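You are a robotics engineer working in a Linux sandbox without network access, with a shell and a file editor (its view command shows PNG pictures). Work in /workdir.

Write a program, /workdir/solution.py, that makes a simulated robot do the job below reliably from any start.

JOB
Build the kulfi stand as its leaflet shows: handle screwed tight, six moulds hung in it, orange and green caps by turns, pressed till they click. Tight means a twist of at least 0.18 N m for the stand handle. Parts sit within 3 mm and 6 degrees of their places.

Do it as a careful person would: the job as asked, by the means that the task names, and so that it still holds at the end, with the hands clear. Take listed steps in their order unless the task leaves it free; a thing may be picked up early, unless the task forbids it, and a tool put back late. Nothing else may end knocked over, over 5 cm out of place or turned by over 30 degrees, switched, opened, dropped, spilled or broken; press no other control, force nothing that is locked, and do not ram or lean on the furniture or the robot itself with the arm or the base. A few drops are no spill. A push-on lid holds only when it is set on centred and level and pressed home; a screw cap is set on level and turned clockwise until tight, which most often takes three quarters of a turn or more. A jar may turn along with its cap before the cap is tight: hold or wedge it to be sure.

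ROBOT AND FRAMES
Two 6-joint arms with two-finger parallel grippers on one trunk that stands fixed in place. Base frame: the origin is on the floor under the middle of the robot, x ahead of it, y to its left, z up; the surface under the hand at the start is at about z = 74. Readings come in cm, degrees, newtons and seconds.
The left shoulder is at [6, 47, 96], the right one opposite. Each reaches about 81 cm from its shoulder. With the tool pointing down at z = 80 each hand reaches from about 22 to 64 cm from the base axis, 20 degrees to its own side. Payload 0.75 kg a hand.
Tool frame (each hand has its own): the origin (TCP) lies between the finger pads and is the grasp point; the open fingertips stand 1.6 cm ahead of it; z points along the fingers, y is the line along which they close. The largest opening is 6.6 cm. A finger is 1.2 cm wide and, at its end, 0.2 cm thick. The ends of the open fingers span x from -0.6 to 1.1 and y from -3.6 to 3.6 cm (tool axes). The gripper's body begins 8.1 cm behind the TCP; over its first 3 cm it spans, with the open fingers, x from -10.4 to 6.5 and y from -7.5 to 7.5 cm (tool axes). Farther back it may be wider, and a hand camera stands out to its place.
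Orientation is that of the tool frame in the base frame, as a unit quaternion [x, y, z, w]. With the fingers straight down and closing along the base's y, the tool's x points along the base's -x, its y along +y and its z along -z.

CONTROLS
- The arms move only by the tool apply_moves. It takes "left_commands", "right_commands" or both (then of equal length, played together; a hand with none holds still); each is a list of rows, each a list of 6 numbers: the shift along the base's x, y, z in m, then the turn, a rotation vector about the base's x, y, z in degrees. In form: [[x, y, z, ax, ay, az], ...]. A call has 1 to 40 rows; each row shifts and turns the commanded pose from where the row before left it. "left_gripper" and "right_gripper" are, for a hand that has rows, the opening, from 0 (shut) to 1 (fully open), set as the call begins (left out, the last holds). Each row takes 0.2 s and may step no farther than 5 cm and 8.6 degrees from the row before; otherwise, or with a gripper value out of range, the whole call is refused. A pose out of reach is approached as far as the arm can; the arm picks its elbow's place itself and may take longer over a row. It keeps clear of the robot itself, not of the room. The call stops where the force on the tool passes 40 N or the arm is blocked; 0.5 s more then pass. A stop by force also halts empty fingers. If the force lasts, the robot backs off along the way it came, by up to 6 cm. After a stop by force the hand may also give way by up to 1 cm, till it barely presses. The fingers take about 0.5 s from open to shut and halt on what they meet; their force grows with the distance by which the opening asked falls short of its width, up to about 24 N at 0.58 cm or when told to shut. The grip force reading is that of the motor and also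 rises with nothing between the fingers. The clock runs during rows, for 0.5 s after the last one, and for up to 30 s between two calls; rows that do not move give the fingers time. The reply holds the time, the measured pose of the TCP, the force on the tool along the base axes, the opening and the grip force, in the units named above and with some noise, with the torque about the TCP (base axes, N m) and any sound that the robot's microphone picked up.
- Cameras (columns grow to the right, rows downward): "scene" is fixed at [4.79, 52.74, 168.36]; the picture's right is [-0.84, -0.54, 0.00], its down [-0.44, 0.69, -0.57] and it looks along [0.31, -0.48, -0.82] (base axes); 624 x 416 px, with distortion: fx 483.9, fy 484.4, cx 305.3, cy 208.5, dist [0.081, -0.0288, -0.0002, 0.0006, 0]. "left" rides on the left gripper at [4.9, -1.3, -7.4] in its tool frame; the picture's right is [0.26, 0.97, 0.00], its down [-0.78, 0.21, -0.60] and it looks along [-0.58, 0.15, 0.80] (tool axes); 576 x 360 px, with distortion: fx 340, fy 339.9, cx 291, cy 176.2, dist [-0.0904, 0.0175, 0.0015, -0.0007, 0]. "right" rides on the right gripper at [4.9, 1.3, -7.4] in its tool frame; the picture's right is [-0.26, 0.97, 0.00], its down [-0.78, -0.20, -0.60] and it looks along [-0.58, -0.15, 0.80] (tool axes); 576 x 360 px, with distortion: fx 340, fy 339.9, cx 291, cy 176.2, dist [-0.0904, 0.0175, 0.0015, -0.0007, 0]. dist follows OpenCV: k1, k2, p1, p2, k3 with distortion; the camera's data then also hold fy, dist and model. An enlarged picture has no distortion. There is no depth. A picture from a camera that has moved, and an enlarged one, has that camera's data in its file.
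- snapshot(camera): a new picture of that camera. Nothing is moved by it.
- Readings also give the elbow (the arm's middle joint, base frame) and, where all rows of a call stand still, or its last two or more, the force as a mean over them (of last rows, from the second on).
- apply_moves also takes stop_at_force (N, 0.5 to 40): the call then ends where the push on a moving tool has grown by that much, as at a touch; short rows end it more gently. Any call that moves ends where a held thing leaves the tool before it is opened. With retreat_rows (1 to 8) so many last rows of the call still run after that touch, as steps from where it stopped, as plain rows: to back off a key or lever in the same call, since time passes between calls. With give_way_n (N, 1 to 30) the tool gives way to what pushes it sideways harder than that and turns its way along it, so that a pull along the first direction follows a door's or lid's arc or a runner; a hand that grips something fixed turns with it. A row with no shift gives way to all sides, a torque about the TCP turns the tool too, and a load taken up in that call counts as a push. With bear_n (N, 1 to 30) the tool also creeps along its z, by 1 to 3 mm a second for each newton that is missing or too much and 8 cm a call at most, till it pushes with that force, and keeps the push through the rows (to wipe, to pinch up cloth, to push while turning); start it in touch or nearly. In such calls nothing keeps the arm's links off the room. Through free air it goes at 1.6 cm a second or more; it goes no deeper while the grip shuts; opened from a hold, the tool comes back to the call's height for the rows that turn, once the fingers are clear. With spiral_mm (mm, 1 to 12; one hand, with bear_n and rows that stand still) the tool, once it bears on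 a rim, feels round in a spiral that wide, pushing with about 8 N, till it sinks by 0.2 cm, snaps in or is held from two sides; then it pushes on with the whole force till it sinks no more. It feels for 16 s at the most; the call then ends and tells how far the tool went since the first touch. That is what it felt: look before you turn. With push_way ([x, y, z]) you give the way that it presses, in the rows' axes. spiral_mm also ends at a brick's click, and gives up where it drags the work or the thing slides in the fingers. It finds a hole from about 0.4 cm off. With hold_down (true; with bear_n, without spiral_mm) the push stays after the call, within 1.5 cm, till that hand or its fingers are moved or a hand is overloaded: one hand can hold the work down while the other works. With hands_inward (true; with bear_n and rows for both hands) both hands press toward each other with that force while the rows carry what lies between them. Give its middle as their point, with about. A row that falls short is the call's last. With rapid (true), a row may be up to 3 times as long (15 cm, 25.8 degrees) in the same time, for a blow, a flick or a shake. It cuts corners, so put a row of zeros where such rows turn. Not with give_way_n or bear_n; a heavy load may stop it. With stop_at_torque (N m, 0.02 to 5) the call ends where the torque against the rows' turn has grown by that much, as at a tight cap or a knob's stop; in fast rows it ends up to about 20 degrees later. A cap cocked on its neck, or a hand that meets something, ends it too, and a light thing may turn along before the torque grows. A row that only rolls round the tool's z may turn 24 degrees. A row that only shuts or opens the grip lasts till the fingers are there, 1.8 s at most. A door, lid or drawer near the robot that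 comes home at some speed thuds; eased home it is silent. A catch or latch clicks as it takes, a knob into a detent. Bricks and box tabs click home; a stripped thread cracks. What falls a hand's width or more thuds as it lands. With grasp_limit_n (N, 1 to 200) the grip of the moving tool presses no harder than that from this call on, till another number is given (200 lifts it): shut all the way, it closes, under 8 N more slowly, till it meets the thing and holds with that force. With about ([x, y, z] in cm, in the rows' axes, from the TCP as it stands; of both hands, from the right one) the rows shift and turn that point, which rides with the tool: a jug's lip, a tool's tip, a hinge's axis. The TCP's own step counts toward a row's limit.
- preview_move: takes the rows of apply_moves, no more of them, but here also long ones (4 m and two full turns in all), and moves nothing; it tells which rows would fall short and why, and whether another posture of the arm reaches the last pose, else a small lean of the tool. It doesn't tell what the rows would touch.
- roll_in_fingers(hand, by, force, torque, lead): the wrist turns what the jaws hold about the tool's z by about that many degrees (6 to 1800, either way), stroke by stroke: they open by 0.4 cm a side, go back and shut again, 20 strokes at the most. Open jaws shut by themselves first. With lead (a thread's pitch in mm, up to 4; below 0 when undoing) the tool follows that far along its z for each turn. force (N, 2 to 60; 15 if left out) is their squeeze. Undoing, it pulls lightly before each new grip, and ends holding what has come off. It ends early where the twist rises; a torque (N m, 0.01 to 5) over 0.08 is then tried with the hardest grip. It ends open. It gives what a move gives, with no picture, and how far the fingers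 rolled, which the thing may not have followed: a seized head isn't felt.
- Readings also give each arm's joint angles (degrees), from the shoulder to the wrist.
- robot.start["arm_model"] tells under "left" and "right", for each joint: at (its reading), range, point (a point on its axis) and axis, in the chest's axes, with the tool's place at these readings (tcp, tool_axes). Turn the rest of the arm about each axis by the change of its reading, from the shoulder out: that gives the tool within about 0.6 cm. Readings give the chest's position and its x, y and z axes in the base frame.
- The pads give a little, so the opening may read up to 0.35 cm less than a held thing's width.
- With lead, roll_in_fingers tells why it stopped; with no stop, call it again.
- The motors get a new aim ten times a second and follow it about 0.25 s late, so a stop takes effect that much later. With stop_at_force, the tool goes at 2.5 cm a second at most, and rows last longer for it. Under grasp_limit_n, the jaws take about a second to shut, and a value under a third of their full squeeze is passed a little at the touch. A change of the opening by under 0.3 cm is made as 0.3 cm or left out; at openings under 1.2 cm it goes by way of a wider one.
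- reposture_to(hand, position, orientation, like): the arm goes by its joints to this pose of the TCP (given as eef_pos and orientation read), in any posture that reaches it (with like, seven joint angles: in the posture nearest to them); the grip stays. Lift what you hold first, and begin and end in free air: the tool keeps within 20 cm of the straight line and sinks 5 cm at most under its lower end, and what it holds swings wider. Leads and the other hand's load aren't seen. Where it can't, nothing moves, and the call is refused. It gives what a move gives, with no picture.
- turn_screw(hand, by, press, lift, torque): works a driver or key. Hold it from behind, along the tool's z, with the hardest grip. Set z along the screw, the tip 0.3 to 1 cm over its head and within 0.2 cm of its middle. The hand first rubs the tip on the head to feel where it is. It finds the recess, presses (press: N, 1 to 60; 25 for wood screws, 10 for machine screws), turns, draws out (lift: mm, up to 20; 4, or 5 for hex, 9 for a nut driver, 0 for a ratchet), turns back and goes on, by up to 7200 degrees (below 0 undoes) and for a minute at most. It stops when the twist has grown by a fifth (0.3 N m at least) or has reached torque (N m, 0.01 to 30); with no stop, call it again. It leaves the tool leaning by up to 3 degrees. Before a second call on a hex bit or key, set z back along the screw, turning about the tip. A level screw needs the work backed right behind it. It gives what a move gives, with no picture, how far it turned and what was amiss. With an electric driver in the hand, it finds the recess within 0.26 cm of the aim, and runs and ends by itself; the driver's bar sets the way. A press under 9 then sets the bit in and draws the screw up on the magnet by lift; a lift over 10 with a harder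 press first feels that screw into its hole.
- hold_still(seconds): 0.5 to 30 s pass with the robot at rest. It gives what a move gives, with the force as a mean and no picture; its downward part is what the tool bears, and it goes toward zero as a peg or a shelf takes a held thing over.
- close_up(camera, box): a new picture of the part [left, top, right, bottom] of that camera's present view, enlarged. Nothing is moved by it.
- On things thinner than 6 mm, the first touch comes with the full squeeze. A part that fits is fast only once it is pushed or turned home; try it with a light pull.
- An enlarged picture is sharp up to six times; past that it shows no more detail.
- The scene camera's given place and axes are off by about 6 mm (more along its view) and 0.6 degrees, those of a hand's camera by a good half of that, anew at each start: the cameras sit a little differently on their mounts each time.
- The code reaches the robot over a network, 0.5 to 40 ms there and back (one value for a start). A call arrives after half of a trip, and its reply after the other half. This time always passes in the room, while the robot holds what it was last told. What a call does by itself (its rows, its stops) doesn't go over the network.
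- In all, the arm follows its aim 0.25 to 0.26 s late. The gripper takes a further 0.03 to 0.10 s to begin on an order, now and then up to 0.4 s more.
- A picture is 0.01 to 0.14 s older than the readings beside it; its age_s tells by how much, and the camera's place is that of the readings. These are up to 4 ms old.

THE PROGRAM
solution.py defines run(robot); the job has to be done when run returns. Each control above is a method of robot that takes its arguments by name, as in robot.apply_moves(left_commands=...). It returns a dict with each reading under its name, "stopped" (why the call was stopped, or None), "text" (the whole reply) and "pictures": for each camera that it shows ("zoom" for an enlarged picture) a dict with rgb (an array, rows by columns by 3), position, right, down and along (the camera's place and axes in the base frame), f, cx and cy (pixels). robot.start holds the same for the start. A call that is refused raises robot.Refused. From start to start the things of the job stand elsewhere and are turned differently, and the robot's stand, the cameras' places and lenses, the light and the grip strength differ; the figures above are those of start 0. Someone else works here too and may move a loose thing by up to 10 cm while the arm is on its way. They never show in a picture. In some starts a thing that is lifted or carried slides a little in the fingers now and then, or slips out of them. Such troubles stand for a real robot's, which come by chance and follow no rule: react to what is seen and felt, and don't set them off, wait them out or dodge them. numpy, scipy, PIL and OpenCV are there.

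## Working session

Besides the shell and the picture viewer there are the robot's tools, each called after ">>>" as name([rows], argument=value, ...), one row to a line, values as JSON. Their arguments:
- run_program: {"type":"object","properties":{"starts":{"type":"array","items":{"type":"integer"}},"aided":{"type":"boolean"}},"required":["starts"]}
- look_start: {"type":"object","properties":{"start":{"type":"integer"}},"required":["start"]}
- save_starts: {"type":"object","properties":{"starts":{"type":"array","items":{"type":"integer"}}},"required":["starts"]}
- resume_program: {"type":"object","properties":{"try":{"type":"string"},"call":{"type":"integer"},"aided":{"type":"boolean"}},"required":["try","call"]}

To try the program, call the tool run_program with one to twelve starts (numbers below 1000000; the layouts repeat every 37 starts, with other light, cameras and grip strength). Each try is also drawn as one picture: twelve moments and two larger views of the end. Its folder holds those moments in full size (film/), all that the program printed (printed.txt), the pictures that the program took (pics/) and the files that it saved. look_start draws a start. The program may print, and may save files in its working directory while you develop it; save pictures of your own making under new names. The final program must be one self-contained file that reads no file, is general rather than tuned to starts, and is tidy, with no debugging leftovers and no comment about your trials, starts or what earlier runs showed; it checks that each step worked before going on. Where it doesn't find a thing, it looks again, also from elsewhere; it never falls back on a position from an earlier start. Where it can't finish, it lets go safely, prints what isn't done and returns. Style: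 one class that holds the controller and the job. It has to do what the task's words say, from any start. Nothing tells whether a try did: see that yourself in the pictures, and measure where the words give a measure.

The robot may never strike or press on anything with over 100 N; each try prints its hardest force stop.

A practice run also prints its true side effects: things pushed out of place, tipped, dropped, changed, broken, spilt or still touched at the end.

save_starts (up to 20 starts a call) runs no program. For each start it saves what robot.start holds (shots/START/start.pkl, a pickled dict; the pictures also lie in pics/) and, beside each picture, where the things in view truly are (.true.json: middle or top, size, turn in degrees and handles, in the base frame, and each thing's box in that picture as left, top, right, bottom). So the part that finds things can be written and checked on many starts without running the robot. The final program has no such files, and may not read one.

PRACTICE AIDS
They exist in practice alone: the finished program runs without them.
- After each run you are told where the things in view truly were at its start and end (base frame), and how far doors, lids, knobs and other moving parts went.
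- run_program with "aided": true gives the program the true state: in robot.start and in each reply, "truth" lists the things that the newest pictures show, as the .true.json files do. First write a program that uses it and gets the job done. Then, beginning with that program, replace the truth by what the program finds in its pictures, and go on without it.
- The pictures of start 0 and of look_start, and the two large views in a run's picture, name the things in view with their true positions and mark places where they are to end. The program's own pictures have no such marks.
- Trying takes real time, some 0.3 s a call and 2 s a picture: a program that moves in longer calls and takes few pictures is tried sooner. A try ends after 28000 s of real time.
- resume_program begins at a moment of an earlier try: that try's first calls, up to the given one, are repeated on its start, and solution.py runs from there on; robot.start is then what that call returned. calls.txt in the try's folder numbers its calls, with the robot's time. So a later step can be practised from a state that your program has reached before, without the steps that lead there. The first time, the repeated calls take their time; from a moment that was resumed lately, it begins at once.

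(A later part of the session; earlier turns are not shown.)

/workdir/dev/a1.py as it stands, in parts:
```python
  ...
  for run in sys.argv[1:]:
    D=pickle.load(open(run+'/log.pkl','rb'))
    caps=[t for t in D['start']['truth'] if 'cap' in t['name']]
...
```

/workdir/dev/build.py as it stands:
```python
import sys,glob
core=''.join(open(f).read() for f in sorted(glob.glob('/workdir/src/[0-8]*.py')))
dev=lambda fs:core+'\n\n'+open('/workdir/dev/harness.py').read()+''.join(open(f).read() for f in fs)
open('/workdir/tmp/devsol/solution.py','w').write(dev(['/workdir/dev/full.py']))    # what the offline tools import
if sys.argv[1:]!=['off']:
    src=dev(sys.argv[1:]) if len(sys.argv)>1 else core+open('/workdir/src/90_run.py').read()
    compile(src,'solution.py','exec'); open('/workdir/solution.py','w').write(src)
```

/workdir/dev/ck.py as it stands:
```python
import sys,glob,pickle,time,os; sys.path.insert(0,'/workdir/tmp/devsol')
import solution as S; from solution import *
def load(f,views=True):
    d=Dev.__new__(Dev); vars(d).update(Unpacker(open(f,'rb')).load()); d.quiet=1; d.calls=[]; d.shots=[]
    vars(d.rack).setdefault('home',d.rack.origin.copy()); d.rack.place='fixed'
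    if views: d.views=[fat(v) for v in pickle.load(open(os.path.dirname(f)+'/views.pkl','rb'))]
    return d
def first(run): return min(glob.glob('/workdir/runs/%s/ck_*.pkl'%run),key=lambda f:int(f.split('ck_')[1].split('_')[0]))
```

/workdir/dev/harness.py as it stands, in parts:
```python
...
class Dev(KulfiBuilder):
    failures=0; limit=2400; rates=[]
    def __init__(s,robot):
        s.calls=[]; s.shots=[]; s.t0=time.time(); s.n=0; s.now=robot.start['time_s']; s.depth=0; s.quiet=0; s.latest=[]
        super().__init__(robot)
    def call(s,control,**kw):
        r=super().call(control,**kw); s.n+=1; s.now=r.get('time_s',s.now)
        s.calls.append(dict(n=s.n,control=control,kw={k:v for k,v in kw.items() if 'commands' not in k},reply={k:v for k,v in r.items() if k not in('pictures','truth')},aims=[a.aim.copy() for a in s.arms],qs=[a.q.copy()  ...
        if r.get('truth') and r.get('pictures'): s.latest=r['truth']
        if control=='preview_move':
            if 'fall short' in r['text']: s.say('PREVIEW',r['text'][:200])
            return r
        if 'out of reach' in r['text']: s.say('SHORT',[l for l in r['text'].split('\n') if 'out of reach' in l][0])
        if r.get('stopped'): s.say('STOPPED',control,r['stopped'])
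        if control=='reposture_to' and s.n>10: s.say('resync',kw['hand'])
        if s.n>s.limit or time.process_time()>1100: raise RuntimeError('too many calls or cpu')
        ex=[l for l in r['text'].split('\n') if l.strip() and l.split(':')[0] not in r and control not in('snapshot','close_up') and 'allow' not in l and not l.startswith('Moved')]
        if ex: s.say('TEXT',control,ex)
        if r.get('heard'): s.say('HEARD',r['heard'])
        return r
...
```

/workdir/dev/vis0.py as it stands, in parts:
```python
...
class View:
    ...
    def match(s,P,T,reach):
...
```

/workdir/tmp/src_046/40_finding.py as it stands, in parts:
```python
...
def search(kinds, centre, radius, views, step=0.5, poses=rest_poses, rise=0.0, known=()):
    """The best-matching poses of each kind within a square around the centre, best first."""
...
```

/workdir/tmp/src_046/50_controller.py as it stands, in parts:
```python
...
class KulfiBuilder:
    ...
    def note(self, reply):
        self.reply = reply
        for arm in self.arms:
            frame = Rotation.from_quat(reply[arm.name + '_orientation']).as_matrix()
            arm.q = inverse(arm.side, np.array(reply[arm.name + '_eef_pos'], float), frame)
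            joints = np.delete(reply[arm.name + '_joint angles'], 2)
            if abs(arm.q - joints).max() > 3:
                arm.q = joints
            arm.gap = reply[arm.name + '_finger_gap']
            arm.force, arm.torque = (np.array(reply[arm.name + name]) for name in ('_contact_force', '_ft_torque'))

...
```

```bash
cd /workdir && W=130 ./q 046 121 385 470 | grep -v 'look_at\|stand fit' | head -50; grep -h 'check_seat\|sleeve' runs/046_start123/printed.txt | head -12 | cut -c1-140
```

```text
[388 453s] measure_hold = mould[38.49 -11.4 88.49] t1.2 s0.57 off[-0.51 -0.9 -0.31] tilt2
[388 453s] bring = visit(left lean-30 tilt30 az150 c0.54 o5.8)
[391 457s] travel right [83.49 47.95 66.68 -45.52 108.57 18.15] = False
[398 484s] measure_hold = mould[38.7 -11.07 89.1] t1.7 s0.65 off[-0.3 -0.57 0.3] tilt2
[398 484s] measure_stand = True
[398 484s] > put left mould[38.22 -11.41 79.78] t0.0 5.80
[398 484s] > enters_hole left mould[38.22 -11.41 79.78] t0.0
[401 486s] PREVIEW left hand would fall short: row 2, 3, 4, 5, 6 (row 2: the arm would meet the other arm; short by 0.4 cm and 0.0
[401 486s] glide left [38.11 -11.36 87.43] * 0.40 = False
[401 486s] lower [38.22 -11.41 79.48] = 2.28 F [0.2 -1.6 0.3]
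[403 487s] enters_hole = False
[403 487s] put = False
[403 487s] hang_mould = False
[411 501s] measure_stand = True
[411 501s] > hang_mould
[411 501s] > fetch [mould[58.59 12.83 79.16] t0.5] [mould[38.43 -11.09 80.37] t0.0, mould[44.36 -12.9 80.37] t0.0 ..6]
[412 501s] measure_hold = mould[38.47 -11.31 88.71] t1.1 s0.59 off[-0.53 -0.91 -0.29] tilt2
[417 510s] measure_hold = mould[41.61 -0.77 87.93] t0.3 s0.60 off[-0.39 -0.97 -0.17] tilt1
[417 510s] bring = visit(left lean-30 tilt30 az165 c0.39 o5.8)
[423 522s] measure_hold = mould[41.78 -0.5 88.49] t1.9 s0.70 off[-0.22 -0.7 0.39] tilt1
[423 522s] measure_stand = True
[423 522s] > put left mould[41.39 -1.12 79.82] t0.0 5.80
[423 522s] > enters_hole left mould[41.39 -1.12 79.82] t0.0
[427 526s] lower [41.39 -1.12 79.52] = -0.02 F [0.1 -1.1 1.2]
[428 526s] measure_hold = mould[41.44 -1.04 83.79] t2.2 s0.60 off[-0.36 -0.84 -0.21] tilt1
[428 526s] enters_hole = True
[432 530s] lower [41.39 -1.12 75.37] = 0.28 F [0.7 0.6 5.]
[438 533s] rate mould[41.46 -1.16 79.96] t1.4 s0.63 r1.37 n160 [-0.34 -0.96 -0.14]
[438 533s] put = True
[438 533s] hang_mould = True
[438 533s] > hang_mould
[438 533s] > fetch [mould[52.08 29.2 79.74] t1.1, mould[44.62 20.61 79.09] t1.1 ..5] [mould[38.27 -11.39 79.82] t0.0]
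[438 533s] plan_move = plan(1.20 visit(left lean30 tilt29 az-148 c0.34 o5.8) -> visit(left lean30 tilt30 az-30 c0.50 o5.8))
[438 533s] > take mould[52.08 29.2 79.74] t1.1 visit(left lean30 tilt29 az-148 c0.34 o5.8)
[445 549s] rate mould[52.14 29.03 79.75] t1.1 s0.63 r1.36 n146 [0.04 -0.97 0.25]
[448 550s] rate mould[51.89 29.07 79.67] t4.1 s0.64 r1.43 n371 [-0.21 -0.93 0.17]
[448 550s] suits = False
[452 553s] grip = False
[452 553s] take = False
[459 560s] rate mould[52.19 29.09 79.63] t2.0 s0.66 r1.47 n485 [0.09 -0.91 0.13]
[459 560s] plan_move = plan(1.20 visit(left lean30 tilt30 az-151 c0.34 o5.8) -> visit(left lean30 tilt30 az-30 c0.50 o5.8))
[459 560s] > take mould[44.62 20.61 79.09] t1.1 visit(left lean30 tilt30 az-151 c0.34 o5.8)
[463 566s] rate mould[44.7 20.63 79.18] t1.4 s0.57 r1.22 n142 [-0.2 -0.77 0.08]
[466 568s] rate mould[44.43 20.54 78.56] t3.5 s0.58 r1.28 n363 [-0.47 -0.86 -0.54]
[127 153s] CHECKPOINT sleeve
[127 153s] > thread sleeve
[127 153s]  > fetch [sleeve[42.84 29.67 77.56] t0.6] [sleeve[43.59 -8.68 78.37] t0.0]
[127 153s]   > take sleeve[42.84 29.67 77.56] t0.6 visit(left lean-30 tilt30 az-138 c0.39 o3.6)
[131 160s]    rate sleeve[42.97 29.74 77.52] t0.6 s0.90 r1.46 n62 [ 0.27  0.54 -0.18]
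[134 161s]    rate sleeve[42.94 29.71 77.59] t0.3 s0.90 r1.56 n164 [ 0.24  0.51 -0.11]
[146 169s]  measure_hold = sleeve[42.74 29.82 81.93] t0.9 s0.92 off[ 0.14  0.42 -0.07] tilt0
[151 181s]  measure_hold = sleeve[43.72 -8.47 90.32] t0.3 s0.84 off[0.22 0.43 0.12] tilt1
[158 194s]  measure_hold = sleeve[43.85 -8.53 90.41] t0.5 s0.89 off[0.45 0.37 0.21] tilt1
[167 200s]  measure_hold = sleeve[43.58 -8.59 85.77] t0.3 s0.78 off[0.28 0.31 0.17] tilt0
[195 224s]  check_seat = True
[248 276s]  check_seat = False
```

```bash
cd /workdir && N=12 W=90 ./a 046 143 120 122 123 | grep -v 'press_\|enters_hole\|put = \|VERDICT\|real\|cap_mould\|hang_mould'; grep -h -A3 '> enters_hole' runs/046_*/printed.txt | grep lower | sed 's/.*= //' | awk '{printf "%s ",$1}'
```

```text
== 143
[106 137s] stock mould:confirmed
[262 311s] measure_stand = False
[274 328s] search_stand = None
[389 469s] STOPPED apply_moves stopped in row 3 (left hand): the torque grew by the amount
[405 478s] tighten left = 0.47
[462 544s] plan_move = None
[524 627s] plan_move = None
== 120
[164 197s] sinks_over = False
[239 285s] sinks_over = False
[425 500s] STOPPED apply_moves stopped in row 3 (left hand): the torque grew by the amount
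[433 504s] tighten left = 0.39
[511 618s] travel right [91.09 57.17 51.39 -64.43 99.58 -154.62] = False
[525 639s] travel right [22.13 45.87 69.85 65.75 99.22 25.1] = False
[525 639s] travel right [21.82 33.85 89.4 65.34 88.68 4.73] = False
[525 639s] travel right [21.19 40.34 81.12 58.07 94.9 -34.99] = False
== 122
[225 270s] sinks_over = False
[244 292s] sinks_over = False
[280 329s] check_seat = False
[280 329s] thread = False
[293 342s] check_seat = False
[547 627s] STOPPED apply_moves stopped in row 3 (left hand): the torque grew by the amount
[557 632s] tighten left = 0.40
== 123
[248 276s] check_seat = False
[248 276s] thread = False
[260 290s] check_seat = False
[419 480s] STOPPED apply_moves stopped in row 3 (right hand): the torque grew by the amoun
[441 491s] tighten right = 0.37
[529 615s] set_down = False
0.07 1.72 0.16 0.50 1.58 -0.05 0.04 -0.02 0.21 1.61 -0.10 0.01 1.66 -0.14 0.03 0.00 2.28 -0.02 0.20 0.14 0.06 1.66 0.18 0.16 0.48 -0.19 1.62 0.14 0.14 -0.04 1.69 -0.01 -0.04 0.06 0.18 1.45 0.17 0.10 0.14 0.18 1.61 -0.24 0.09 0.21 -0.04 1.58 -0.02 0.14 1.61 0.18 0.21 -0.08 0.02 0.03 
```

```bash
cd /workdir && W=120 ./q 046 122 245 335 | grep -v 'look_at\|stand fit' | head -48; echo; W=120 ./q 046 123 222 300 | grep -v 'look_at\|stand fit' | head -40
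```

```text
[247 294s] measure_hold = disc[32.61 1.91 93.28] t1.1 s0.83 off[-0.59 0.01 0.08] tilt1
[253 305s] measure_hold = disc[32.67 2.21 93.72] t0.5 s0.83 off[-0.53 0.31 0.52] tilt1
[253 305s] measure_stand = True
[261 312s] lower [32.8 1.79 83.1] = 0.66 F [2.9 3.6 9.7]
[263 313s] lower [32.8 1.79 82.7] = 0.36 F [-2.3 -5.3 -0.9]
[264 313s] measure_hold = disc[32.83 1.86 84.06] t1.4 s0.90 off[-0.57 -0.04 -0.04] tilt1
[264 313s] sinks_over = True
[264 313s] slip_over = True
[266 315s] lower [32.83 1.86 82.04] = 0.59 F [-5.4 -8.3 -0.9]
[280 329s] measure_stand = True
[280 329s] check_seat = False
[280 329s] thread = False
[283 332s] resync left
[287 336s] measure_stand = True
[287 336s] > thread disc
[293 342s] measure_stand = True
[293 342s] check_seat = False
[293 342s] > fetch [disc[32.8 2.12 84.05] t0.6] [disc[32.95 2.14 82.] t0.0]
[293 342s] plan_move = plan(0.21 visit(left lean-0 tilt1 az121 c0.11 o4.0) -> visit(left lean-0 tilt0 az120 c0.10 o4.0))
[293 342s] > take disc[32.8 2.12 84.05] t0.6 visit(left lean-0 tilt1 az121 c0.11 o4.0)
[297 348s] rate disc[32.78 2.07 84.05] t0.8 s0.93 r2.12 n176 [-0.62 0.17 0.45]
[300 350s] rate disc[32.78 2.09 84.05] t0.8 s0.92 r2.15 n346 [-0.62 0.19 0.45]
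[305 354s] grip = True
[308 357s] measure_hold = disc[32.98 2.09 89.9] t1.0 s0.89 off[-0.62 0.29 0.5] tilt1
[311 358s] measure_hold = disc[32.81 2.04 93.28] t0.6 s0.89 off[-0.59 0.24 0.48] tilt1
[311 358s] bring = visit(left lean0 tilt0 az120 c0.11 o4.0)
[320 374s] measure_hold = disc[32.74 1.74 92.75] t0.8 s0.86 off[-0.66 -0.06 -0.05] tilt1
[320 374s] measure_stand = True
[328 381s] lower [32.97 2.16 83.59] = 0.61 F [-0.7 -3. 11.9]
[330 382s] lower [32.97 2.16 83.19] = 0.94 F [-0.9 -0.6 13.9]
[330 382s] sinks_over = False
[333 385s] measure_hold = disc[33.11 2.2 94.34] t6.2 s0.85 off[-0.59 0.2 0.54] tilt6

[222 254s] measure_hold = disc[43.59 -8.47 93.42] t0.5 s0.82 off[0.29 0.33 0.22] tilt1
[222 254s] measure_stand = True
[230 261s] lower [43.72 -8.65 83.37] = 0.32 F [1.5 -0.9 0.6]
[232 262s] lower [43.72 -8.65 82.97] = 0.30 F [0.7 -0.8 1.4]
[233 262s] measure_hold = disc[43.69 -8.58 84.27] t0.3 s0.82 off[0.29 0.32 0.27] tilt1
[233 262s] sinks_over = True
[233 262s] slip_over = True
[235 263s] lower [43.72 -8.58 82.27] = 0.59 F [-1.8 -3.3 7.8]
[248 276s] measure_stand = True
[248 276s] check_seat = False
[248 276s] thread = False
[254 284s] measure_stand = True
[254 284s] > thread disc
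[260 290s] measure_stand = True
[260 290s] check_seat = False
[260 290s] > fetch [disc[43.74 -8.58 83.83] t1.0] [disc[43.7 -8.66 82.29] t0.0]
[260 290s] plan_move = plan(0.20 visit(right lean-0 tilt1 az-120 c0.11 o4.0) -> visit(right lean-0 tilt0 az-120 c0.10 o4
[260 290s] > take disc[43.74 -8.58 83.83] t1.0 visit(right lean-0 tilt1 az-120 c0.11 o4.0)
[266 305s] rate disc[43.68 -8.59 83.84] t1.0 s0.89 r2.04 n185 [0.28 0.31 0.24]
[269 307s] rate disc[43.67 -8.59 83.82] t0.9 s0.89 r2.08 n353 [0.27 0.31 0.22]
[274 311s] grip = True
[277 314s] measure_hold = disc[43.69 -8.62 89.67] t1.0 s0.86 off[0.29 0.28 0.27] tilt1
[280 316s] measure_hold = disc[43.74 -8.57 93.55] t0.3 s0.86 off[0.34 0.33 0.25] tilt1
[280 316s] bring = visit(right lean0 tilt0 az-120 c0.10 o4.0)
[286 328s] measure_hold = disc[43.7 -8.52 93.71] t0.6 s0.85 off[0.3 0.38 0.21] tilt1
[286 328s] measure_stand = True
[292 333s] lower [43.71 -8.71 83.1] = 0.21 F [1. 1.7 -0.3]
[294 335s] lower [43.71 -8.71 82.7] = 0.29 F [0.6 1. 0.4]
[295 335s] measure_hold = disc[43.7 -8.71 84.17] t0.5 s0.86 off[0.3 0.29 0.27] tilt1
[295 335s] sinks_over = True
[295 335s] slip_over = True
[297 336s] lower [43.7 -8.72 82.] = 0.67 F [-2.4 -1. 6.9]
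```

```bash
cd /workdir && for f in runs/0{34,36,38,39,40,46}_start*/printed.txt; do awk -v f=$(basename $(dirname $f)) '/> thread disc/{on=1} /> thread handle/{on=0} on&&/sinks_over = False/{s=s"x"} on&&/sinks_over = True/{s=s"E"} on&&/thread = False/{s=s"|"} END{printf "%s:%s  ",substr(f,10),s}' $f; done; echo; W=120 ./q 046 123 297 345 | grep 'lower\|thread\|check' | head -20
```

```text
10:xxxxE  11:xxxxxE|xE  12:xxxxxE  4:E  6:E  7:E  8:E  9:xE  13:E  14:E  15:E  16:xxxxxE  17:xxxxxE  18:xE  19:E  20:E  21:E  22:E|E|E  23:E|E  24:E  25:xE  26:E  28:xE|||||||||  29:xE  14:x|xE  19:E  28:E|xxE  30:xxxxx|xE  31:E  32:xxE  33:E  35:E  32:E  34:E  36:xE|E  45:E  54:xxxxxxxE  62:E  68:xxxxxE  69:E  119:E  120:xxxE  121:E  122:xxE|xxxxE  123:E|E  143:E  
[297 336s] lower [43.7 -8.72 82.] = 0.67 F [-2.4 -1. 6.9]
[312 353s] check_seat = True
[312 353s] thread = True
[312 353s] > thread handle
```

```bash
cd /workdir && cat > dev/t53.py <<'E'
import re,glob,numpy as np
num=lambda s:np.array([float(x) for x in s.split()])
for f in sorted(glob.glob('/workdir/runs/0[34]*_start*/printed.txt')):
    if f.split('/')[3][:3] not in('038','039','040','046'): continue
    on=False; out=[]; low=[]; arm=''
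    for l in open(f):
        if '> thread disc' in l: on=True
        if '> thread handle' in l: break
        if not on: continue
        m=re.search(r'bring = visit\((\w)\w+ lean(\S+) tilt(\d+) az(\S+)',l)
        if m: out.append('|%s az%s'%(m[1],m[4]))
        m=re.search(r'measure_hold = disc\[(.*?)\] t(\S+) .*tilt(\S+)',l)
        if m: tilt=m[3]
        m=re.search(r'lower \[(.*?)\] += (\S+)',l)
        if m: low.append(m[2]); t0=tilt if len(low)==1 else t0
        if 'sinks_over' in l: out.append(('E' if 'True' in l else 'x')+(low[0][:4] if low else '')+'t'+t0); low=[]
        if 'bring' in l: low=[]
    if len(out)>2: print(f.split('/')[3],' '.join(out))
E
python3 dev/t53.py
```

```text
038_start22 |r az-120 E0.31t1 |l az120 E0.60t1 |l az120 E0.22t1
038_start23 |r az-135 E0.15t1 |r az-135 E0.66t1
038_start25 |r az-135 x1.06t1 E0.33t1
038_start28 |r az-120 x0.70t1 E0.68t2
038_start29 |r az-105 x1.01t0 E0.45t1
039_start14 |r az-120 x0.97t0 |r az-105 x0.68t1 E0.46t0
039_start28 |r az-120 E-0.0t0 |l az120 x1.00t1 x0.61t5 E0.37t0
039_start30 |r az-135 x0.63t1 x0.63t0 x0.64t0 x1.08t0 x1.36t1 |r az-121 x0.67t1 E0.38t7
039_start32 |r az-120 x0.97t1 x1.12t7 E0.62t1
040_start36 |r az-120 x0.66t1 E0.11t1 |l az121 E0.58t0
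040_start54 |r az-135 x0.65t1 x0.65t2 x1.15t1 x1.10t1 x1.07t1 x1.06t1 x1.10t1 E0.21t0
040_start68 |r az-120 x0.66t0 x0.74t1 x0.74t0 x0.74t0 x1.17t0 E0.37t1
046_start120 |r az-120 x1.11t1 x1.14t1 x1.13t1 E0.12t1
046_start122 |r az-120 x0.69t0 x1.07t0 E0.66t1 |l az120 x0.61t1 x1.04t6 x1.01t0 x1.03t1 E0.48t1
046_start123 |r az-120 E0.32t1 |r az-120 E0.21t1
```

```bash
cd /workdir && python3 dev/build.py && python3 dev/lint.py; python3 dev/build.py dev/full.py; sed -i 's/limit=2400/limit=3200/; s/process_time()>1100/process_time()>1300/' dev/harness.py; python3 dev/build.py dev/full.py
```

```text
undefined {'error'}
undefined self set()
unused {'__init__'}
long [] lines 2510
```

>>> run_program(starts=[124,125,126,127,128,129,130,131], aided=true)

```text
start 124: the program ran to its end; ended at 1408 s after 1178 calls; force stops 0; side effects: none; picture: runs/047_start124/film.png
truly, at the start (base frame, cm): kulfi stand foot middle [49.4, 0.0, 79.1], turned -93.0 degrees; black sleeve middle [27.4, 23.5, 77.7], turned 163.0 degrees; holed disc middle [49.4, -30.6, 75.8], turned -90.0 degrees; kulfi mould middle [37.0, 30.0, 79.5], turned 90.0 degrees; kulfi mould middle [45.0, 30.0, 79.5], turned 90.0 degrees; kulfi mould middle [53.0, 30.0, 79.5], turned 90.0 degrees; kulfi mould middle [40.4, 14.5, 79.1], turned -51.0 degrees; kulfi mould middle [45.0, 22.0, 79.5], turned 90.0 degrees; kulfi mould middle [57.3, 15.7, 79.1], turned 171.0 degrees; stand handle middle [24.3, 18.6, 75.7], turned 153.0 degrees; orange cap middle [26.5, -17.9, 75.4], turned 134.0 degrees; green cap middle [24.7, -42.2, 75.3], turned 105.0 degrees; orange cap middle [23.7, -30.4, 75.3], turned -125.0 degrees; green cap middle [35.9, -22.8, 75.6], turned 90.0 degrees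; orange cap middle [33.6, -31.1, 75.6], turned 45.0 degrees; green cap middle [36.0, -38.4, 75.6], turned 90.0 degrees
truly, at the end (base frame, cm): kulfi stand foot middle [28.6, -0.3, 79.1], turned -60.0 degrees; holed disc middle [28.6, -0.4, 82.0], turned -39.0 degrees; kulfi mould middle [22.9, -2.6, 80.1], turned -23.0 degrees; kulfi mould middle [29.6, 5.8, 80.1], turned -166.0 degrees; kulfi mould middle [27.8, -6.4, 80.1], turned -38.0 degrees; kulfi mould middle [33.5, -4.2, 80.1], turned 151.0 degrees; kulfi mould middle [34.4, 2.0, 80.1], turned -180.0 degrees; kulfi mould middle [23.7, 3.4, 80.1], turned 127.0 degrees; stand handle middle [28.6, -0.3, 87.2], turned -54.0 degrees; orange cap middle [33.5, -4.2, 84.0], turned 143.0 degrees; green cap middle [27.8, -6.4, 84.0], turned 33.0 degrees; orange cap middle [22.9, -2.6, 84.0], turned 53.0 degrees; green cap middle [34.4, 2.0, 84.0], turned -100.0 degrees; orange cap middle [29.6, 5.8, 84.0], turned 109.0 degrees; green cap middle [23.7, 3.4, 84.0], turned 87.0 degrees; red tiffin tin middle [27.9, 55.2, 76.3], turned -90.0 degrees

start 125: the program ran to its end; ended at 1197 s after 1046 calls; force stops 0; side effects: none; picture: runs/047_start125/film.png
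truly, at the start (base frame, cm): kulfi stand foot middle [49.3, 7.8, 79.1], turned 138.0 degrees; black sleeve middle [68.9, 37.2, 76.9], turned -92.0 degrees; holed disc middle [57.7, -21.7, 75.8], turned -89.0 degrees; kulfi mould middle [40.9, 35.1, 76.5], turned -115.0 degrees; kulfi mould middle [54.6, 39.0, 79.5], turned 89.0 degrees; kulfi mould middle [62.6, 38.9, 79.5], turned 89.0 degrees; kulfi mould middle [40.7, 21.7, 76.2], turned -7.0 degrees; kulfi mould middle [49.7, 24.3, 79.1], turned 127.0 degrees; kulfi mould middle [64.1, 24.4, 79.1], turned -150.0 degrees; stand handle middle [35.3, 27.0, 76.1], turned 158.0 degrees; orange cap middle [33.5, -8.0, 75.4], turned -50.0 degrees; green cap middle [35.3, -26.3, 75.6], turned -20.0 degrees; orange cap middle [32.0, -18.3, 75.3], turned -87.0 degrees; green cap middle [45.1, -7.6, 75.6], turned -78.0 degrees; orange cap middle [44.2, -18.9, 75.6], turned 91.0 degrees; green cap middle [44.3, -26.7, 75.6], turned 91.0 degrees
truly, at the end (base frame, cm): kulfi stand foot middle [43.2, 8.2, 79.1], turned 140.0 degrees; holed disc middle [43.1, 8.2, 82.0], turned -75.0 degrees; kulfi mould middle [38.8, 3.8, 80.1], turned 42.0 degrees; kulfi mould middle [44.8, 2.3, 80.1], turned 49.0 degrees; kulfi mould middle [37.2, 9.8, 80.1], turned 175.0 degrees; kulfi mould middle [41.6, 14.1, 80.1], turned -99.0 degrees; kulfi mould middle [49.1, 6.6, 80.1], turned 142.0 degrees; kulfi mould middle [47.5, 12.5, 80.1], turned 128.0 degrees; stand handle middle [43.2, 8.2, 87.2], turned 91.0 degrees; orange cap middle [41.6, 14.1, 84.0], turned -90.0 degrees; green cap middle [44.8, 2.3, 84.0], turned -131.0 degrees; orange cap middle [49.1, 6.6, 84.0], turned 127.0 degrees; green cap middle [37.2, 9.8, 84.0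], turned -78.0 degrees; orange cap middle [38.8, 3.8, 84.0], turned 119.0 degrees; green cap middle [47.5, 12.5, 84.0], turned -178.0 degrees; tiffin lid middle [43.0, 54.8, 75.4], turned 90.0 degrees

start 126: the program ran to its end; ended at 1626 s after 1386 calls; force stops 0; side effects: none; picture: runs/047_start126/film.png
truly, at the start (base frame, cm): kulfi stand foot middle [63.8, 5.8, 79.1], turned 102.0 degrees; black sleeve middle [41.2, 29.6, 77.7], turned 103.0 degrees; holed disc middle [64.8, -20.2, 75.8], turned -92.0 degrees; kulfi mould middle [53.4, 38.2, 79.5], turned 88.0 degrees; kulfi mould middle [61.2, 45.6, 79.1], turned -9.0 degrees; kulfi mould middle [70.5, 45.8, 79.1], turned -123.0 degrees; kulfi mould middle [53.2, 30.2, 79.5], turned 88.0 degrees; kulfi mould middle [61.2, 30.0, 79.5], turned 88.0 degrees; kulfi mould middle [69.2, 29.8, 79.5], turned 88.0 degrees; stand handle middle [47.4, 32.9, 76.1], turned 141.0 degrees; orange cap middle [39.9, -11.4, 75.4], turned 154.0 degrees; green cap middle [40.8, -29.6, 75.6], turned -107.0 degrees; orange cap middle [38.9, -19.2, 75.3], turned 78.0 degrees; green cap middle [51.8, -8.7, 75.6], turned -127.0 degrees; orange cap middle [51.3, -19.7, 75.6], turned 88.0 degrees; green cap middle [51.0, -27.5, 75.6], turned 88.0 degrees
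truly, at the end (base frame, cm): kulfi stand foot middle [42.8, 12.6, 79.1], turned 81.0 degrees; holed disc middle [42.8, 12.6, 82.0], turned -44.0 degrees; kulfi mould middle [41.3, 6.6, 80.1], turned 23.0 degrees; kulfi mould middle [38.4, 16.9, 80.1], turned -69.0 degrees; kulfi mould middle [48.7, 14.3, 80.1], turned 137.0 degrees; kulfi mould middle [47.2, 8.3, 80.1], turned -93.0 degrees; kulfi mould middle [36.8, 11.0, 80.1], turned 95.0 degrees; kulfi mould middle [44.4, 18.5, 80.1], turned -28.0 degrees; stand handle middle [42.8, 12.6, 87.2], turned 170.0 degrees; orange cap middle [44.4, 18.5, 84.0], turned 80.0 degrees; green cap middle [38.4, 16.9, 84.0], turned 150.0 degrees; orange cap middle [36.8, 11.0, 84.0], turned -71.0 degrees; green cap middle [48.7, 14.3, 84.0], turned 138.0 degrees; orange cap middle [47.2, 8.3, 84.0], turned 23.0 degrees; green cap middle [41.3, 6.6, 84.0], turned 170.0 degrees; red tiffin tin middle [42.9, 65.2, 76.3], turned -90.0 degrees

start 127: the program ran to its end; ended at 1887 s after 1555 calls; force stops 0; side effects: none; picture: runs/047_start127/film.png
truly, at the start (base frame, cm): kulfi stand foot middle [45.0, -7.2, 79.1], turned 150.0 degrees; black sleeve middle [63.9, 34.9, 76.9], turned -107.0 degrees; holed disc middle [59.4, -33.1, 75.8], turned -89.0 degrees; kulfi mould middle [47.0, 25.0, 79.5], turned 90.0 degrees; kulfi mould middle [55.0, 25.0, 79.5], turned 90.0 degrees; kulfi mould middle [68.8, 23.2, 78.3], turned 84.0 degrees; kulfi mould middle [49.0, 4.3, 75.7], turned -156.0 degrees; kulfi mould middle [57.2, 10.1, 79.1], turned 78.0 degrees; kulfi mould middle [64.8, 4.2, 75.7], turned -66.0 degrees; stand handle middle [40.6, 10.6, 76.1], turned 75.0 degrees; orange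 cap middle [37.4, -24.0, 75.6], turned 161.0 degrees; green cap middle [36.0, -43.4, 75.6], turned -34.0 degrees; orange cap middle [38.7, -33.3, 75.6], turned 91.0 degrees; green cap middle [45.8, -25.5, 75.6], turned 91.0 degrees; orange cap middle [45.9, -33.3, 75.6], turned 91.0 degrees; green cap middle [44.0, -40.5, 75.6], turned -26.0 degrees
truly, at the end (base frame, cm): kulfi stand foot middle [38.7, -7.6, 79.1], turned 142.0 degrees; holed disc middle [38.8, -7.6, 82.0], turned -71.0 degrees; kulfi mould middle [34.8, -12.3, 80.1], turned -152.0 degrees; kulfi mould middle [32.6, -6.5, 80.1], turned 103.0 degrees; kulfi mould middle [40.8, -13.5, 80.1], turned 74.0 degrees; kulfi mould middle [36.8, -1.8, 80.1], turned 174.0 degrees; kulfi mould middle [44.9, -8.7, 80.1], turned 76.0 degrees; kulfi mould middle [42.8, -3.0, 80.1], turned -100.0 degrees; stand handle middle [38.7, -7.6, 87.2], turned 75.0 degrees; orange cap middle [42.8, -3.0, 84.0], turned -65.0 degrees; green cap middle [44.9, -8.7, 84.0], turned -44.0 degrees; orange cap middle [32.6, -6.5, 84.0], turned -112.0 degrees; green cap middle [36.8, -1.8, 84.0], turned 159.0 degrees; orange cap middle [40.8, -13.5, 84.0], turned -108.0 degrees; green cap middle [34.8, -12.3, 84.0], turned 20.0 degrees; red tiffin tin middle [37.9, 50.2, 76.3], turned -90.0 degrees

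start 128: the program ran to its end; ended at 1323 s after 1149 calls; force stops 0; side effects: none; picture: runs/047_start128/film.png
truly, at the start (base frame, cm): kulfi stand foot middle [53.0, -3.9, 79.1], turned 2.0 degrees; black sleeve middle [46.9, 30.8, 77.7], turned -140.0 degrees; holed disc middle [60.8, -34.9, 75.8], turned -90.0 degrees; kulfi mould middle [47.0, 25.0, 79.5], turned 90.0 degrees; kulfi mould middle [55.0, 25.0, 79.5], turned 90.0 degrees; kulfi mould middle [63.0, 25.0, 79.5], turned 90.0 degrees; kulfi mould middle [52.0, 8.7, 79.1], turned -85.0 degrees; kulfi mould middle [62.8, 4.3, 75.7], turned 32.0 degrees; kulfi mould middle [63.0, 17.0, 79.5], turned 90.0 degrees; stand handle middle [36.2, 19.0, 76.1], turned -4.0 degrees; orange cap middle [35.2, -24.2, 75.3], turned -106.0 degrees; green cap middle [40.1, -42.8, 75.6], turned 90.0 degrees; orange cap middle [40.1, -35.0, 75.6], turned 90.0 degrees; green cap middle [44.7, -24.6, 75.6], turned -105.0 degrees; orange cap middle [47.3, -34.9, 75.6], turned 90.0 degrees; green cap middle [47.3, -42.7, 75.6], turned 90.0 degrees
truly, at the end (base frame, cm): kulfi stand foot middle [38.4, -4.8, 79.1], turned -29.0 degrees; holed disc middle [38.4, -4.7, 82.0], turned -166.0 degrees; kulfi mould middle [36.8, -10.7, 80.1], turned 174.0 degrees; kulfi mould middle [32.4, -6.4, 80.1], turned 104.0 degrees; kulfi mould middle [34.2, -0.3, 80.1], turned 73.0 degrees; kulfi mould middle [42.8, -9.1, 80.1], turned -34.0 degrees; kulfi mould middle [40.1, 1.3, 80.1], turned 69.0 degrees; kulfi mould middle [44.5, -3.1, 80.1], turned 56.0 degrees; stand handle middle [38.4, -4.8, 87.2], turned 45.0 degrees; orange cap middle [44.5, -3.1, 84.0], turned -171.0 degrees; green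 cap middle [40.1, 1.3, 84.0], turned 162.0 degrees; orange cap middle [36.8, -10.7, 84.0], turned 1.0 degrees; green cap middle [32.4, -6.4, 84.0], turned -98.0 degrees; orange cap middle [34.2, -0.3, 84.0], turned 21.0 degrees; green cap middle [42.8, -9.1, 84.0], turned 55.0 degrees; red tiffin tin middle [37.9, 50.2, 76.3], turned -90.0 degrees

start 129: the program ran to its end; ended at 1491 s after 1278 calls; force stops 0; side effects: none; picture: runs/047_start129/film.png
truly, at the start (base frame, cm): kulfi stand foot middle [49.2, -7.6, 79.1], turned 178.0 degrees; black sleeve middle [37.0, 10.3, 77.7], turned -74.0 degrees; holed disc middle [59.1, -34.9, 75.8], turned -91.0 degrees; kulfi mould middle [46.5, 23.2, 79.5], turned 88.0 degrees; kulfi mould middle [54.5, 22.9, 79.5], turned 88.0 degrees; kulfi mould middle [62.5, 22.5, 79.5], turned 88.0 degrees; kulfi mould middle [46.2, 15.2, 79.5], turned 88.0 degrees; kulfi mould middle [49.0, 8.3, 79.1], turned 137.0 degrees; kulfi mould middle [56.6, 7.2, 79.1], turned 13.0 degrees; stand handle middle [39.4, 18.9, 76.1], turned 89.0 degrees; orange cap middle [33.5, -24.5, 75.3], turned -32.0 degrees; green cap middle [37.8, -45.1, 75.6], turned 92.0 degrees; orange cap middle [38.4, -34.6, 75.6], turned 89.0 degrees; green cap middle [47.2, -21.0, 75.3], turned 176.0 degrees; orange cap middle [45.6, -34.7, 75.6], turned 89.0 degrees; green cap middle [45.4, -42.5, 75.6], turned 89.0 degrees
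truly, at the end (base frame, cm): kulfi stand foot middle [39.0, -4.4, 79.1], turned -132.0 degrees; holed disc middle [39.0, -4.4, 82.0], turned 3.0 degrees; kulfi mould middle [36.3, -9.9, 80.1], turned 177.0 degrees; kulfi mould middle [35.7, 0.8, 80.1], turned 19.0 degrees; kulfi mould middle [32.9, -4.8, 80.1], turned 53.0 degrees; kulfi mould middle [45.2, -4.1, 80.1], turned 119.0 degrees; kulfi mould middle [42.4, -9.6, 80.1], turned -140.0 degrees; kulfi mould middle [41.9, 1.1, 80.1], turned -94.0 degrees; stand handle middle [39.0, -4.4, 87.2], turned 49.0 degrees; orange cap middle [45.2, -4.1, 84.0], turned -101.0 degrees; green cap middle [41.9, 1.1, 84.0], turned 78.0 degrees; orange cap middle [36.3, -9.9, 84.0], turned 165.0 degrees; green cap middle [42.4, -9.6, 84.0], turned -158.0 degrees; orange cap middle [35.7, 0.8, 84.0], turned -171.0 degrees; green cap middle [32.9, -4.8, 84.0], turned 115.0 degrees; red tiffin tin middle [37.9, 50.2, 76.3], turned -90.0 degrees

start 130: the program ran to its end; ended at 1404 s after 867 calls; force stops 0; side effects: kulfi sleeve on the floor; picture: runs/047_start130/film.png
truly, at the start (base frame, cm): kulfi stand foot middle [60.9, -10.5, 79.1], turned -3.0 degrees; black sleeve middle [41.8, 6.7, 75.0], turned 115.0 degrees; holed disc middle [68.0, -35.0, 75.8], turned -90.0 degrees; kulfi mould middle [58.0, 24.3, 79.5], turned 90.0 degrees; kulfi mould middle [64.7, 34.7, 76.1], turned -1.0 degrees; kulfi mould middle [74.0, 24.4, 79.5], turned 90.0 degrees; kulfi mould middle [61.7, 4.4, 76.0], turned 175.0 degrees; kulfi mould middle [66.0, 16.4, 79.5], turned 90.0 degrees; kulfi mould middle [74.0, 16.4, 79.5], turned 90.0 degrees; stand handle middle [48.6, 9.2, 75.7], turned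 -87.0 degrees; orange cap middle [47.4, -21.3, 75.3], turned -81.0 degrees; green cap middle [43.5, -46.6, 75.3], turned 94.0 degrees; orange cap middle [47.3, -35.0, 75.6], turned 90.0 degrees; green cap middle [54.5, -27.2, 75.6], turned 90.0 degrees; orange cap middle [54.5, -35.0, 75.6], turned 90.0 degrees; green cap middle [54.8, -45.6, 75.6], turned -17.0 degrees
truly, at the end (base frame, cm): kulfi stand foot middle [48.5, -14.1, 79.1], turned 6.0 degrees; black sleeve middle [23.6, 5.5, 1.0], turned 4.0 degrees; holed disc middle [68.0, -35.0, 75.8], turned -90.0 degrees; kulfi mould middle [58.0, 24.3, 79.5], turned 90.0 degrees; kulfi mould middle [64.7, 34.7, 76.1], turned -1.0 degrees; kulfi mould middle [74.0, 24.4, 79.5], turned 90.0 degrees; kulfi mould middle [61.7, 4.4, 76.0], turned 174.0 degrees; kulfi mould middle [66.0, 16.4, 79.5], turned 90.0 degrees; kulfi mould middle [74.0, 16.4, 79.5], turned 90.0 degrees; stand handle middle [48.6, 9.2, 75.7], turned -74.0 degrees; orange cap middle [49.7, -40.9, 75.6], turned 174.0 degrees; green cap middle [43.5, -46.6, 75.3], turned 94.0 degrees; orange cap middle [47.3, -35.0, 75.6], turned 90.0 degrees; green cap middle [54.5, -27.2, 75.6], turned 90.0 degrees; orange cap middle [54.5, -35.0, 75.6], turned 90.0 degrees; green cap middle [54.8, -45.6, 75.6], turned -17.0 degrees

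start 131: the program ran to its end; ended at 1479 s after 1194 calls; force stops 0; side effects: none; picture: runs/047_start131/film.png
truly, at the start (base frame, cm): kulfi stand foot middle [44.2, -4.3, 79.1], turned 55.0 degrees; black sleeve middle [46.9, 37.0, 77.7], turned -151.0 degrees; holed disc middle [47.7, -35.5, 75.8], turned -1.0 degrees; kulfi mould middle [37.0, 30.0, 79.5], turned 90.0 degrees; kulfi mould middle [45.0, 30.0, 79.5], turned 90.0 degrees; kulfi mould middle [61.7, 26.0, 75.7], turned -116.0 degrees; kulfi mould middle [37.0, 22.0, 79.5], turned 90.0 degrees; kulfi mould middle [45.2, 15.2, 79.1], turned 26.0 degrees; kulfi mould middle [56.8, 14.6, 79.1], turned -149.0 degrees; stand handle middle [29.3, 14.6, 75.7], turned -101.0 degrees; orange cap middle [27.3, -22.2, 75.6], turned 90.0 degrees; green cap middle [27.3, -37.8, 75.6], turned 90.0 degrees; orange cap middle [27.3, -30.0, 75.6], turned 90.0 degrees; green cap middle [34.5, -22.2, 75.6], turned 90.0 degrees; orange cap middle [34.5, -30.0, 75.6], turned 90.0 degrees; green cap middle [34.5, -37.8, 75.6], turned 90.0 degrees
truly, at the end (base frame, cm): kulfi stand foot middle [29.1, -1.5, 79.1], turned 33.0 degrees; holed disc middle [29.1, -1.5, 82.0], turned 42.0 degrees; kulfi mould middle [27.9, 4.6, 80.1], turned 8.0 degrees; kulfi mould middle [23.1, 0.5, 80.1], turned -83.0 degrees; kulfi mould middle [35.0, -3.4, 80.1], turned -36.0 degrees; kulfi mould middle [24.4, -5.7, 80.1], turned 27.0 degrees; kulfi mould middle [30.3, -7.5, 80.1], turned 154.0 degrees; kulfi mould middle [33.8, 2.7, 80.1], turned 151.0 degrees; stand handle middle [29.1, -1.5, 87.2], turned 65.0 degrees; orange cap middle [35.0, -3.4, 84.0], turned 21.0 degrees; green cap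 middle [30.3, -7.5, 84.0], turned 69.0 degrees; orange cap middle [24.4, -5.7, 84.0], turned 112.0 degrees; green cap middle [33.8, 2.6, 84.0], turned -114.0 degrees; orange cap middle [27.9, 4.6, 84.0], turned 161.0 degrees; green cap middle [23.1, 0.5, 84.0], turned 62.0 degrees; red tiffin tin middle [27.9, 55.2, 76.3], turned -90.0 degrees
```

```bash
cd /workdir; grep -n 'thud\|still_holds\|STOPPED\|> thread\|> put_aside\|> nudge' runs/047_start130/printed.txt | cut -c1-150 | head; W=150 ./q 047 130 95 300 | grep -v 'look_at\|stand fit\|rate ' | head -60
```

```text
6:[104 131s]  > put_aside orange cap[ 48.   -21.64  75.34] t12.6 *
52:[201 233s] > thread sleeve
63:[218 250s]  STOPPED apply_moves stopped in row 5 (right hand): the held thing left the tool; the commanded pose is now the measured one
64:[218 250s]  HEARD thud
66:[221 252s]  still_holds right = False
74:[229 261s] > thread sleeve
514:[867 1404s] > thread sleeve
[104 131s] take_stock = None
[104 131s] stock 
[104 131s] > place_foot
[104 131s] choose_site = [*, [orange cap[48. -21.64 75.34] t12.6]]
[104 131s] > put_aside orange cap[48. -21.64 75.34] t12.6 *
[104 131s] > fetch [orange cap[48. -21.64 75.34] t12.6] [orange cap[43.62 -0.25 74.8] t0.0, orange cap[49.9 29.69 75.6] t0.0 ..15]
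[104 131s] plan_move = plan(0.29 visit(right lean-0 tilt13 az-87 c0.21 o6.4) -> visit(right lean-0 tilt0 az165 c0.08 o6.4))
[104 131s] > take orange cap[48. -21.64 75.34] t12.6 visit(right lean-0 tilt13 az-87 c0.21 o6.4)
[116 142s] grip = True
[119 144s] measure_hold = orange cap[47.67 -21.84 79.74] t13.6 s0.95 off[0.57 -0.44 0.04] tilt14
[122 151s] measure_hold = orange cap[50.4 -41.4 79.72] t1.0 s0.88 off[0.4 -0.4 0.12] tilt0
[122 151s] bring = visit(right lean-1 tilt1 az165 c1.29 o6.4)
[122 151s] > put right orange cap[50.25 -41.31 75.6] t0.0 6.40
[126 155s] lower [50.25 -41.31 74.65] = 0.25 F [-4.3 -1.5 7.]
[132 159s] put = True
[132 159s] put_aside = True
[132 159s] choose_site = [*, []]
[132 159s] plan_slide = visit(right lean-30 tilt30 az-165 c0.93 o2.4)
[149 172s] grip = False
[168 193s] candidates = []
[168 193s] candidates = [foot[68.94 -13.18 79.18] t0.1 s0.80 r1.27, foot[73.47 1.28 79.07] t0.3 s0.17 r0.25 ..47]
[174 203s] choose_site = [*, []]
[174 203s] plan_slide = visit(right lean60 tilt60 az60 c4.33 o2.4)
[186 215s] grip = True
[201 233s] choose_site = [*, []]
[201 233s] place_foot = True
[201 233s] > thread sleeve
[201 233s] > fetch [sleeve[42.67 6.34 75.08] t90.3] [sleeve[49.19 -14.55 78.13] t0.0]
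[201 233s] plan_move = plan(1.80 visit(right lean40 tilt50 az-155 c0.58 o3.6) -> visit(right lean40 tilt40 az120 c0.44 o3.6))
[201 233s] > take sleeve[42.67 6.34 75.08] t90.3 visit(right lean40 tilt50 az-155 c0.58 o3.6)
[213 245s] grip = True
[216 247s] measure_hold = sleeve[43. 6.24 79.53] t90.3 s0.80 off[0.9 -0.26 0.03] tilt90
[218 250s] STOPPED apply_moves stopped in row 5 (right hand): the held thing left the tool; the commanded pose is now the measured one
[218 250s] HEARD thud
[218 250s] travel right [22.47 42.73 59.33 40.76 86.8 76.11] = False
[221 252s] still_holds right = False
[221 252s] bring = None
[221 252s] thread = False
[224 255s] resync right
[229 261s] measure_stand = True
[229 261s] > thread sleeve
[232 265s] resync left
[242 278s] candidates = [sleeve[49.14 -14.46 78.1] t0.0 s0.00 r0.00]
[242 278s] candidates = [sleeve[39.44 -9.7 74.71] t91.1 s0.36 r0.00, sleeve[29.46 -4.33 77.59] t0.2 s0.12 r0.00 ..37]
[242 278s] candidates = [sleeve[49.14 -14.46 78.1] t0.0 s0.00 r0.00]
[242 278s] candidates = [sleeve[39.42 -9.71 74.68] t90.2 s0.37 r0.00, sleeve[30.93 20.65 77.16] t152.0 s0.14 r0.00 ..13]
[242 278s] candidates = [sleeve[59.64 15.05 78.99] t0.1 s0.06 r0.09, sleeve[40.95 -10.62 78.8] t0.0 s0.04 r0.07 ..38]
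[242 278s] candidates = [sleeve[59.73 16.31 83.33] t1.0 s0.18 r0.30, sleeve[30.53 17.65 82.91] t0.2 s0.12 r0.00 ..40]
[242 278s] candidates = [sleeve[30.62 18.16 81.67] t84.5 s0.27 r0.00, sleeve[30.56 17.68 84.74] t0.1 s0.12 r0.00 ..35]
[242 278s] candidates = [sleeve[59.57 16.28 83.85] t21.6 s0.37 r0.61, sleeve[28.75 18.45 80.87] t89.1 s0.22 r0.00 ..13]
[260 311s] candidates = [sleeve[49.67 -14.03 78.] t0.2 s0.14 r0.20]
[260 311s] candidates = [sleeve[37.7 -10.85 75.56] t85.0 s0.23 r0.00, sleeve[31.5 7.68 77.28] t1.2 s0.11 r0.00 ..37]
[260 311s] candidates = [sleeve[49.67 -14.03 78.] t0.2 s0.14 r0.20]
[260 311s] candidates = [sleeve[40.27 18.33 76.93] t18.8 s0.39 r0.64, sleeve[40.23 16.28 76.85] t18.5 s0.31 r0.52 ..11]
[260 311s] candidates = [sleeve[53.19 -10.67 76.96] t88.4 s0.23 r0.37, sleeve[40.04 18.31 78.77] t0.6 s0.22 r0.35 ..36]
[260 311s] candidates = [sleeve[30.66 4.47 81.53] t90.5 s0.17 r0.00, sleeve[29.11 6.41 83.08] t0.3 s0.09 r0.00 ..37]
[260 311s] candidates = [sleeve[28.55 3.93 82.38] t90.9 s0.35 r0.00, sleeve[28.07 20.52 84.01] t0.4 s0.10 r0.00 ..37]
[260 311s] candidates = [sleeve[30.14 7.28 82.62] t66.0 s0.12 r0.00, sleeve[30.66 4.46 81.53] t90.5 s0.18 r0.00 ..11]
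[275 342s] resync left
[279 347s] candidates = [sleeve[49.4 -13.92 79.82] t1.5 s0.33 r0.43]
```

```bash
cd /workdir && cat > dev/t54.py <<'E'
from ck import *
import re
n=0
for f in sorted(glob.glob('/workdir/runs/0*_start*/printed.txt')):
    r=f.split('/')[3]
    if r[:3] not in('025','028','034','036','038','039','040','046','047'): continue
    n+=1; L=open(f).read().split('\n'); S=[k for k,l in enumerate(L) if 'STOPPED' in l and 'left the tool' in l]
    if not S: continue
    try: log=pickle.load(open(os.path.dirname(f)+'/log.pkl','rb'))
    except Exception: log=None
    for k in S:
        c=int(re.match(r'\[(\d+)',L[k])[1]); g=max(j for j in range(k) if 'grip = True' in L[j]); t=max(j for j in range(k) if '> take' in L[j])
        T=lambda l:int(re.match(r'\[\d+ (\d+)',l)[1]); hand='left' if 'left hand' in L[k] else 'right'; pos=''
        if log:
            C={x['n']:x for x in log['calls']}
            if c in C: pos=np.array(C[c]['reply'][hand+'_eef_pos'])-C[int(re.match(r'\[(\d+)',L[g])[1])]['reply'][hand+'_eef_pos']
        print(r,re.sub(' +',' ',L[t].split('take ')[1].split(' visit')[0]),'dt',T(L[k])-T(L[g]),re.search(r'row \d+',L[k])[0],pos)
print(n)
E
cd dev; python3 t54.py
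```

```text
025_start1 mould[53.15 17.39 79.7 ] t0.3 dt 2 row 6 
028_start5 mould[58.42 43.74 75.61] t77.3 dt 7 row 12 
028_start6 green cap[ 32.39 -41.86 75.9 ] t0.1 dt 1 row 3 
034_start4 mould[60.82 15.32 79.4 ] t0.3 dt 2 row 8 
034_start6 mould[57.42 22.74 79.73] t0.5 dt 2 row 7 
036_start16 handle[40.56 10.55 76.26] t87.1 dt 11 row 5 
036_start16 mould[ 35.54 -13.15 80.16] t0.0 dt 6 row 6 
039_start30 mould[41.32 8.77 79.61] t1.6 dt 7 row 5 
047_start129 mould[55.82 8.11 79.18] t0.1 dt 2 row 8 [-0.16 -0.16  5.17]
047_start130 sleeve[42.67 6.34 75.08] t90.3 dt 5 row 5 [ 1.12 -1.02  7.77]
047_start131 mould[56.44 15.1 79.31] t0.5 dt 2 row 6 [ 0.09 -0.02  4.12]
64
```

```bash
cd /workdir; cat > b <<'E'
#!/bin/bash
# b RUN: one line of failed steps per start
for f in /workdir/runs/$1_start*/printed.txt; do echo -n "$(basename $(dirname $f) | cut -c10-): "
grep -h '= False\|plan_move = None\|bring = None\|VERDICT\|Error\|Not done\|broke off\|> nudge\|thud\|crack\|left the tool\|force on the tool passed\|search_stand\|move_rack\|search_for' $f | grep -v 'take = \|suits = \|still_holds\|enters_hole = T' | sed 's/^\[\([0-9]*\) [0-9]*s\] */\1 /' | awk '{k=$2; if(k==">")k=$3; if(k=="VERDICT"){v=$0;next} if(k=="HEARD")k=$3; if(!(k in c)){o[++n]=k; f[k]=$1} c[k]++} END{for(i=1;i<=n;i++) printf "%s*%d@%s ",o[i],c[o[i]],f[o[i]]; print v}'; done
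E
chmod +x b; ./b 047
```

```text
124: grip*2@414 settle_at*1@548 enters_hole*1@550 put*1@550 hang_mould*1@550 search_for*2@763 plan_move*2@1047 cap_mould*1@1047 nudge*1@1058 1178 VERDICT s1 d1 h1 m6 c6 ogogog
125: 1046 VERDICT s1 d1 h1 m6 c6 ogogog
126: sinks_over*11@224 glide*1@358 slip_over*1@403 thread*1@403 grip*3@675 1386 VERDICT s1 d1 h1 m6 c6 ogogog
127: sinks_over*1@163 check_seat*2@254 thread*1@254 search_for*3@514 plan_move*8@557 grip*3@650 hang_mould*4@794 nudge*2@809 enters_hole*5@941 put*5@941 set_down*2@1047 glide*1@1059 1555 VERDICT s1 d1 h1 m6 c6 gogogo
128: sinks_over*5@242 plan_move*3@414 search_for*1@608 1149 VERDICT s0 d1 h1 m6 c6 gogogo
129: sinks_over*12@159 slip_over*1@327 thread*1@327 STOPPED*1@795 lift*1@798 search_for*1@828 1278 VERDICT s1 d1 h1 m6 c6 gogogo
130: grip*2@149 search_for*27@174 STOPPED*1@218 thud*1@218 travel*1@218 bring*1@221 thread*2@221 plan_move*1@861 s.lost>1:*1@if lost*1@RuntimeError: 
131: sinks_over*4@283 grip*2@432 bring*2@547 hang_mould*2@547 STOPPED*1@677 lift*1@680 search_for*1@711 slip_over*1@884 cap_mould*1@884 1194 VERDICT s1 d1 h1 m6 c6 ogogog
```

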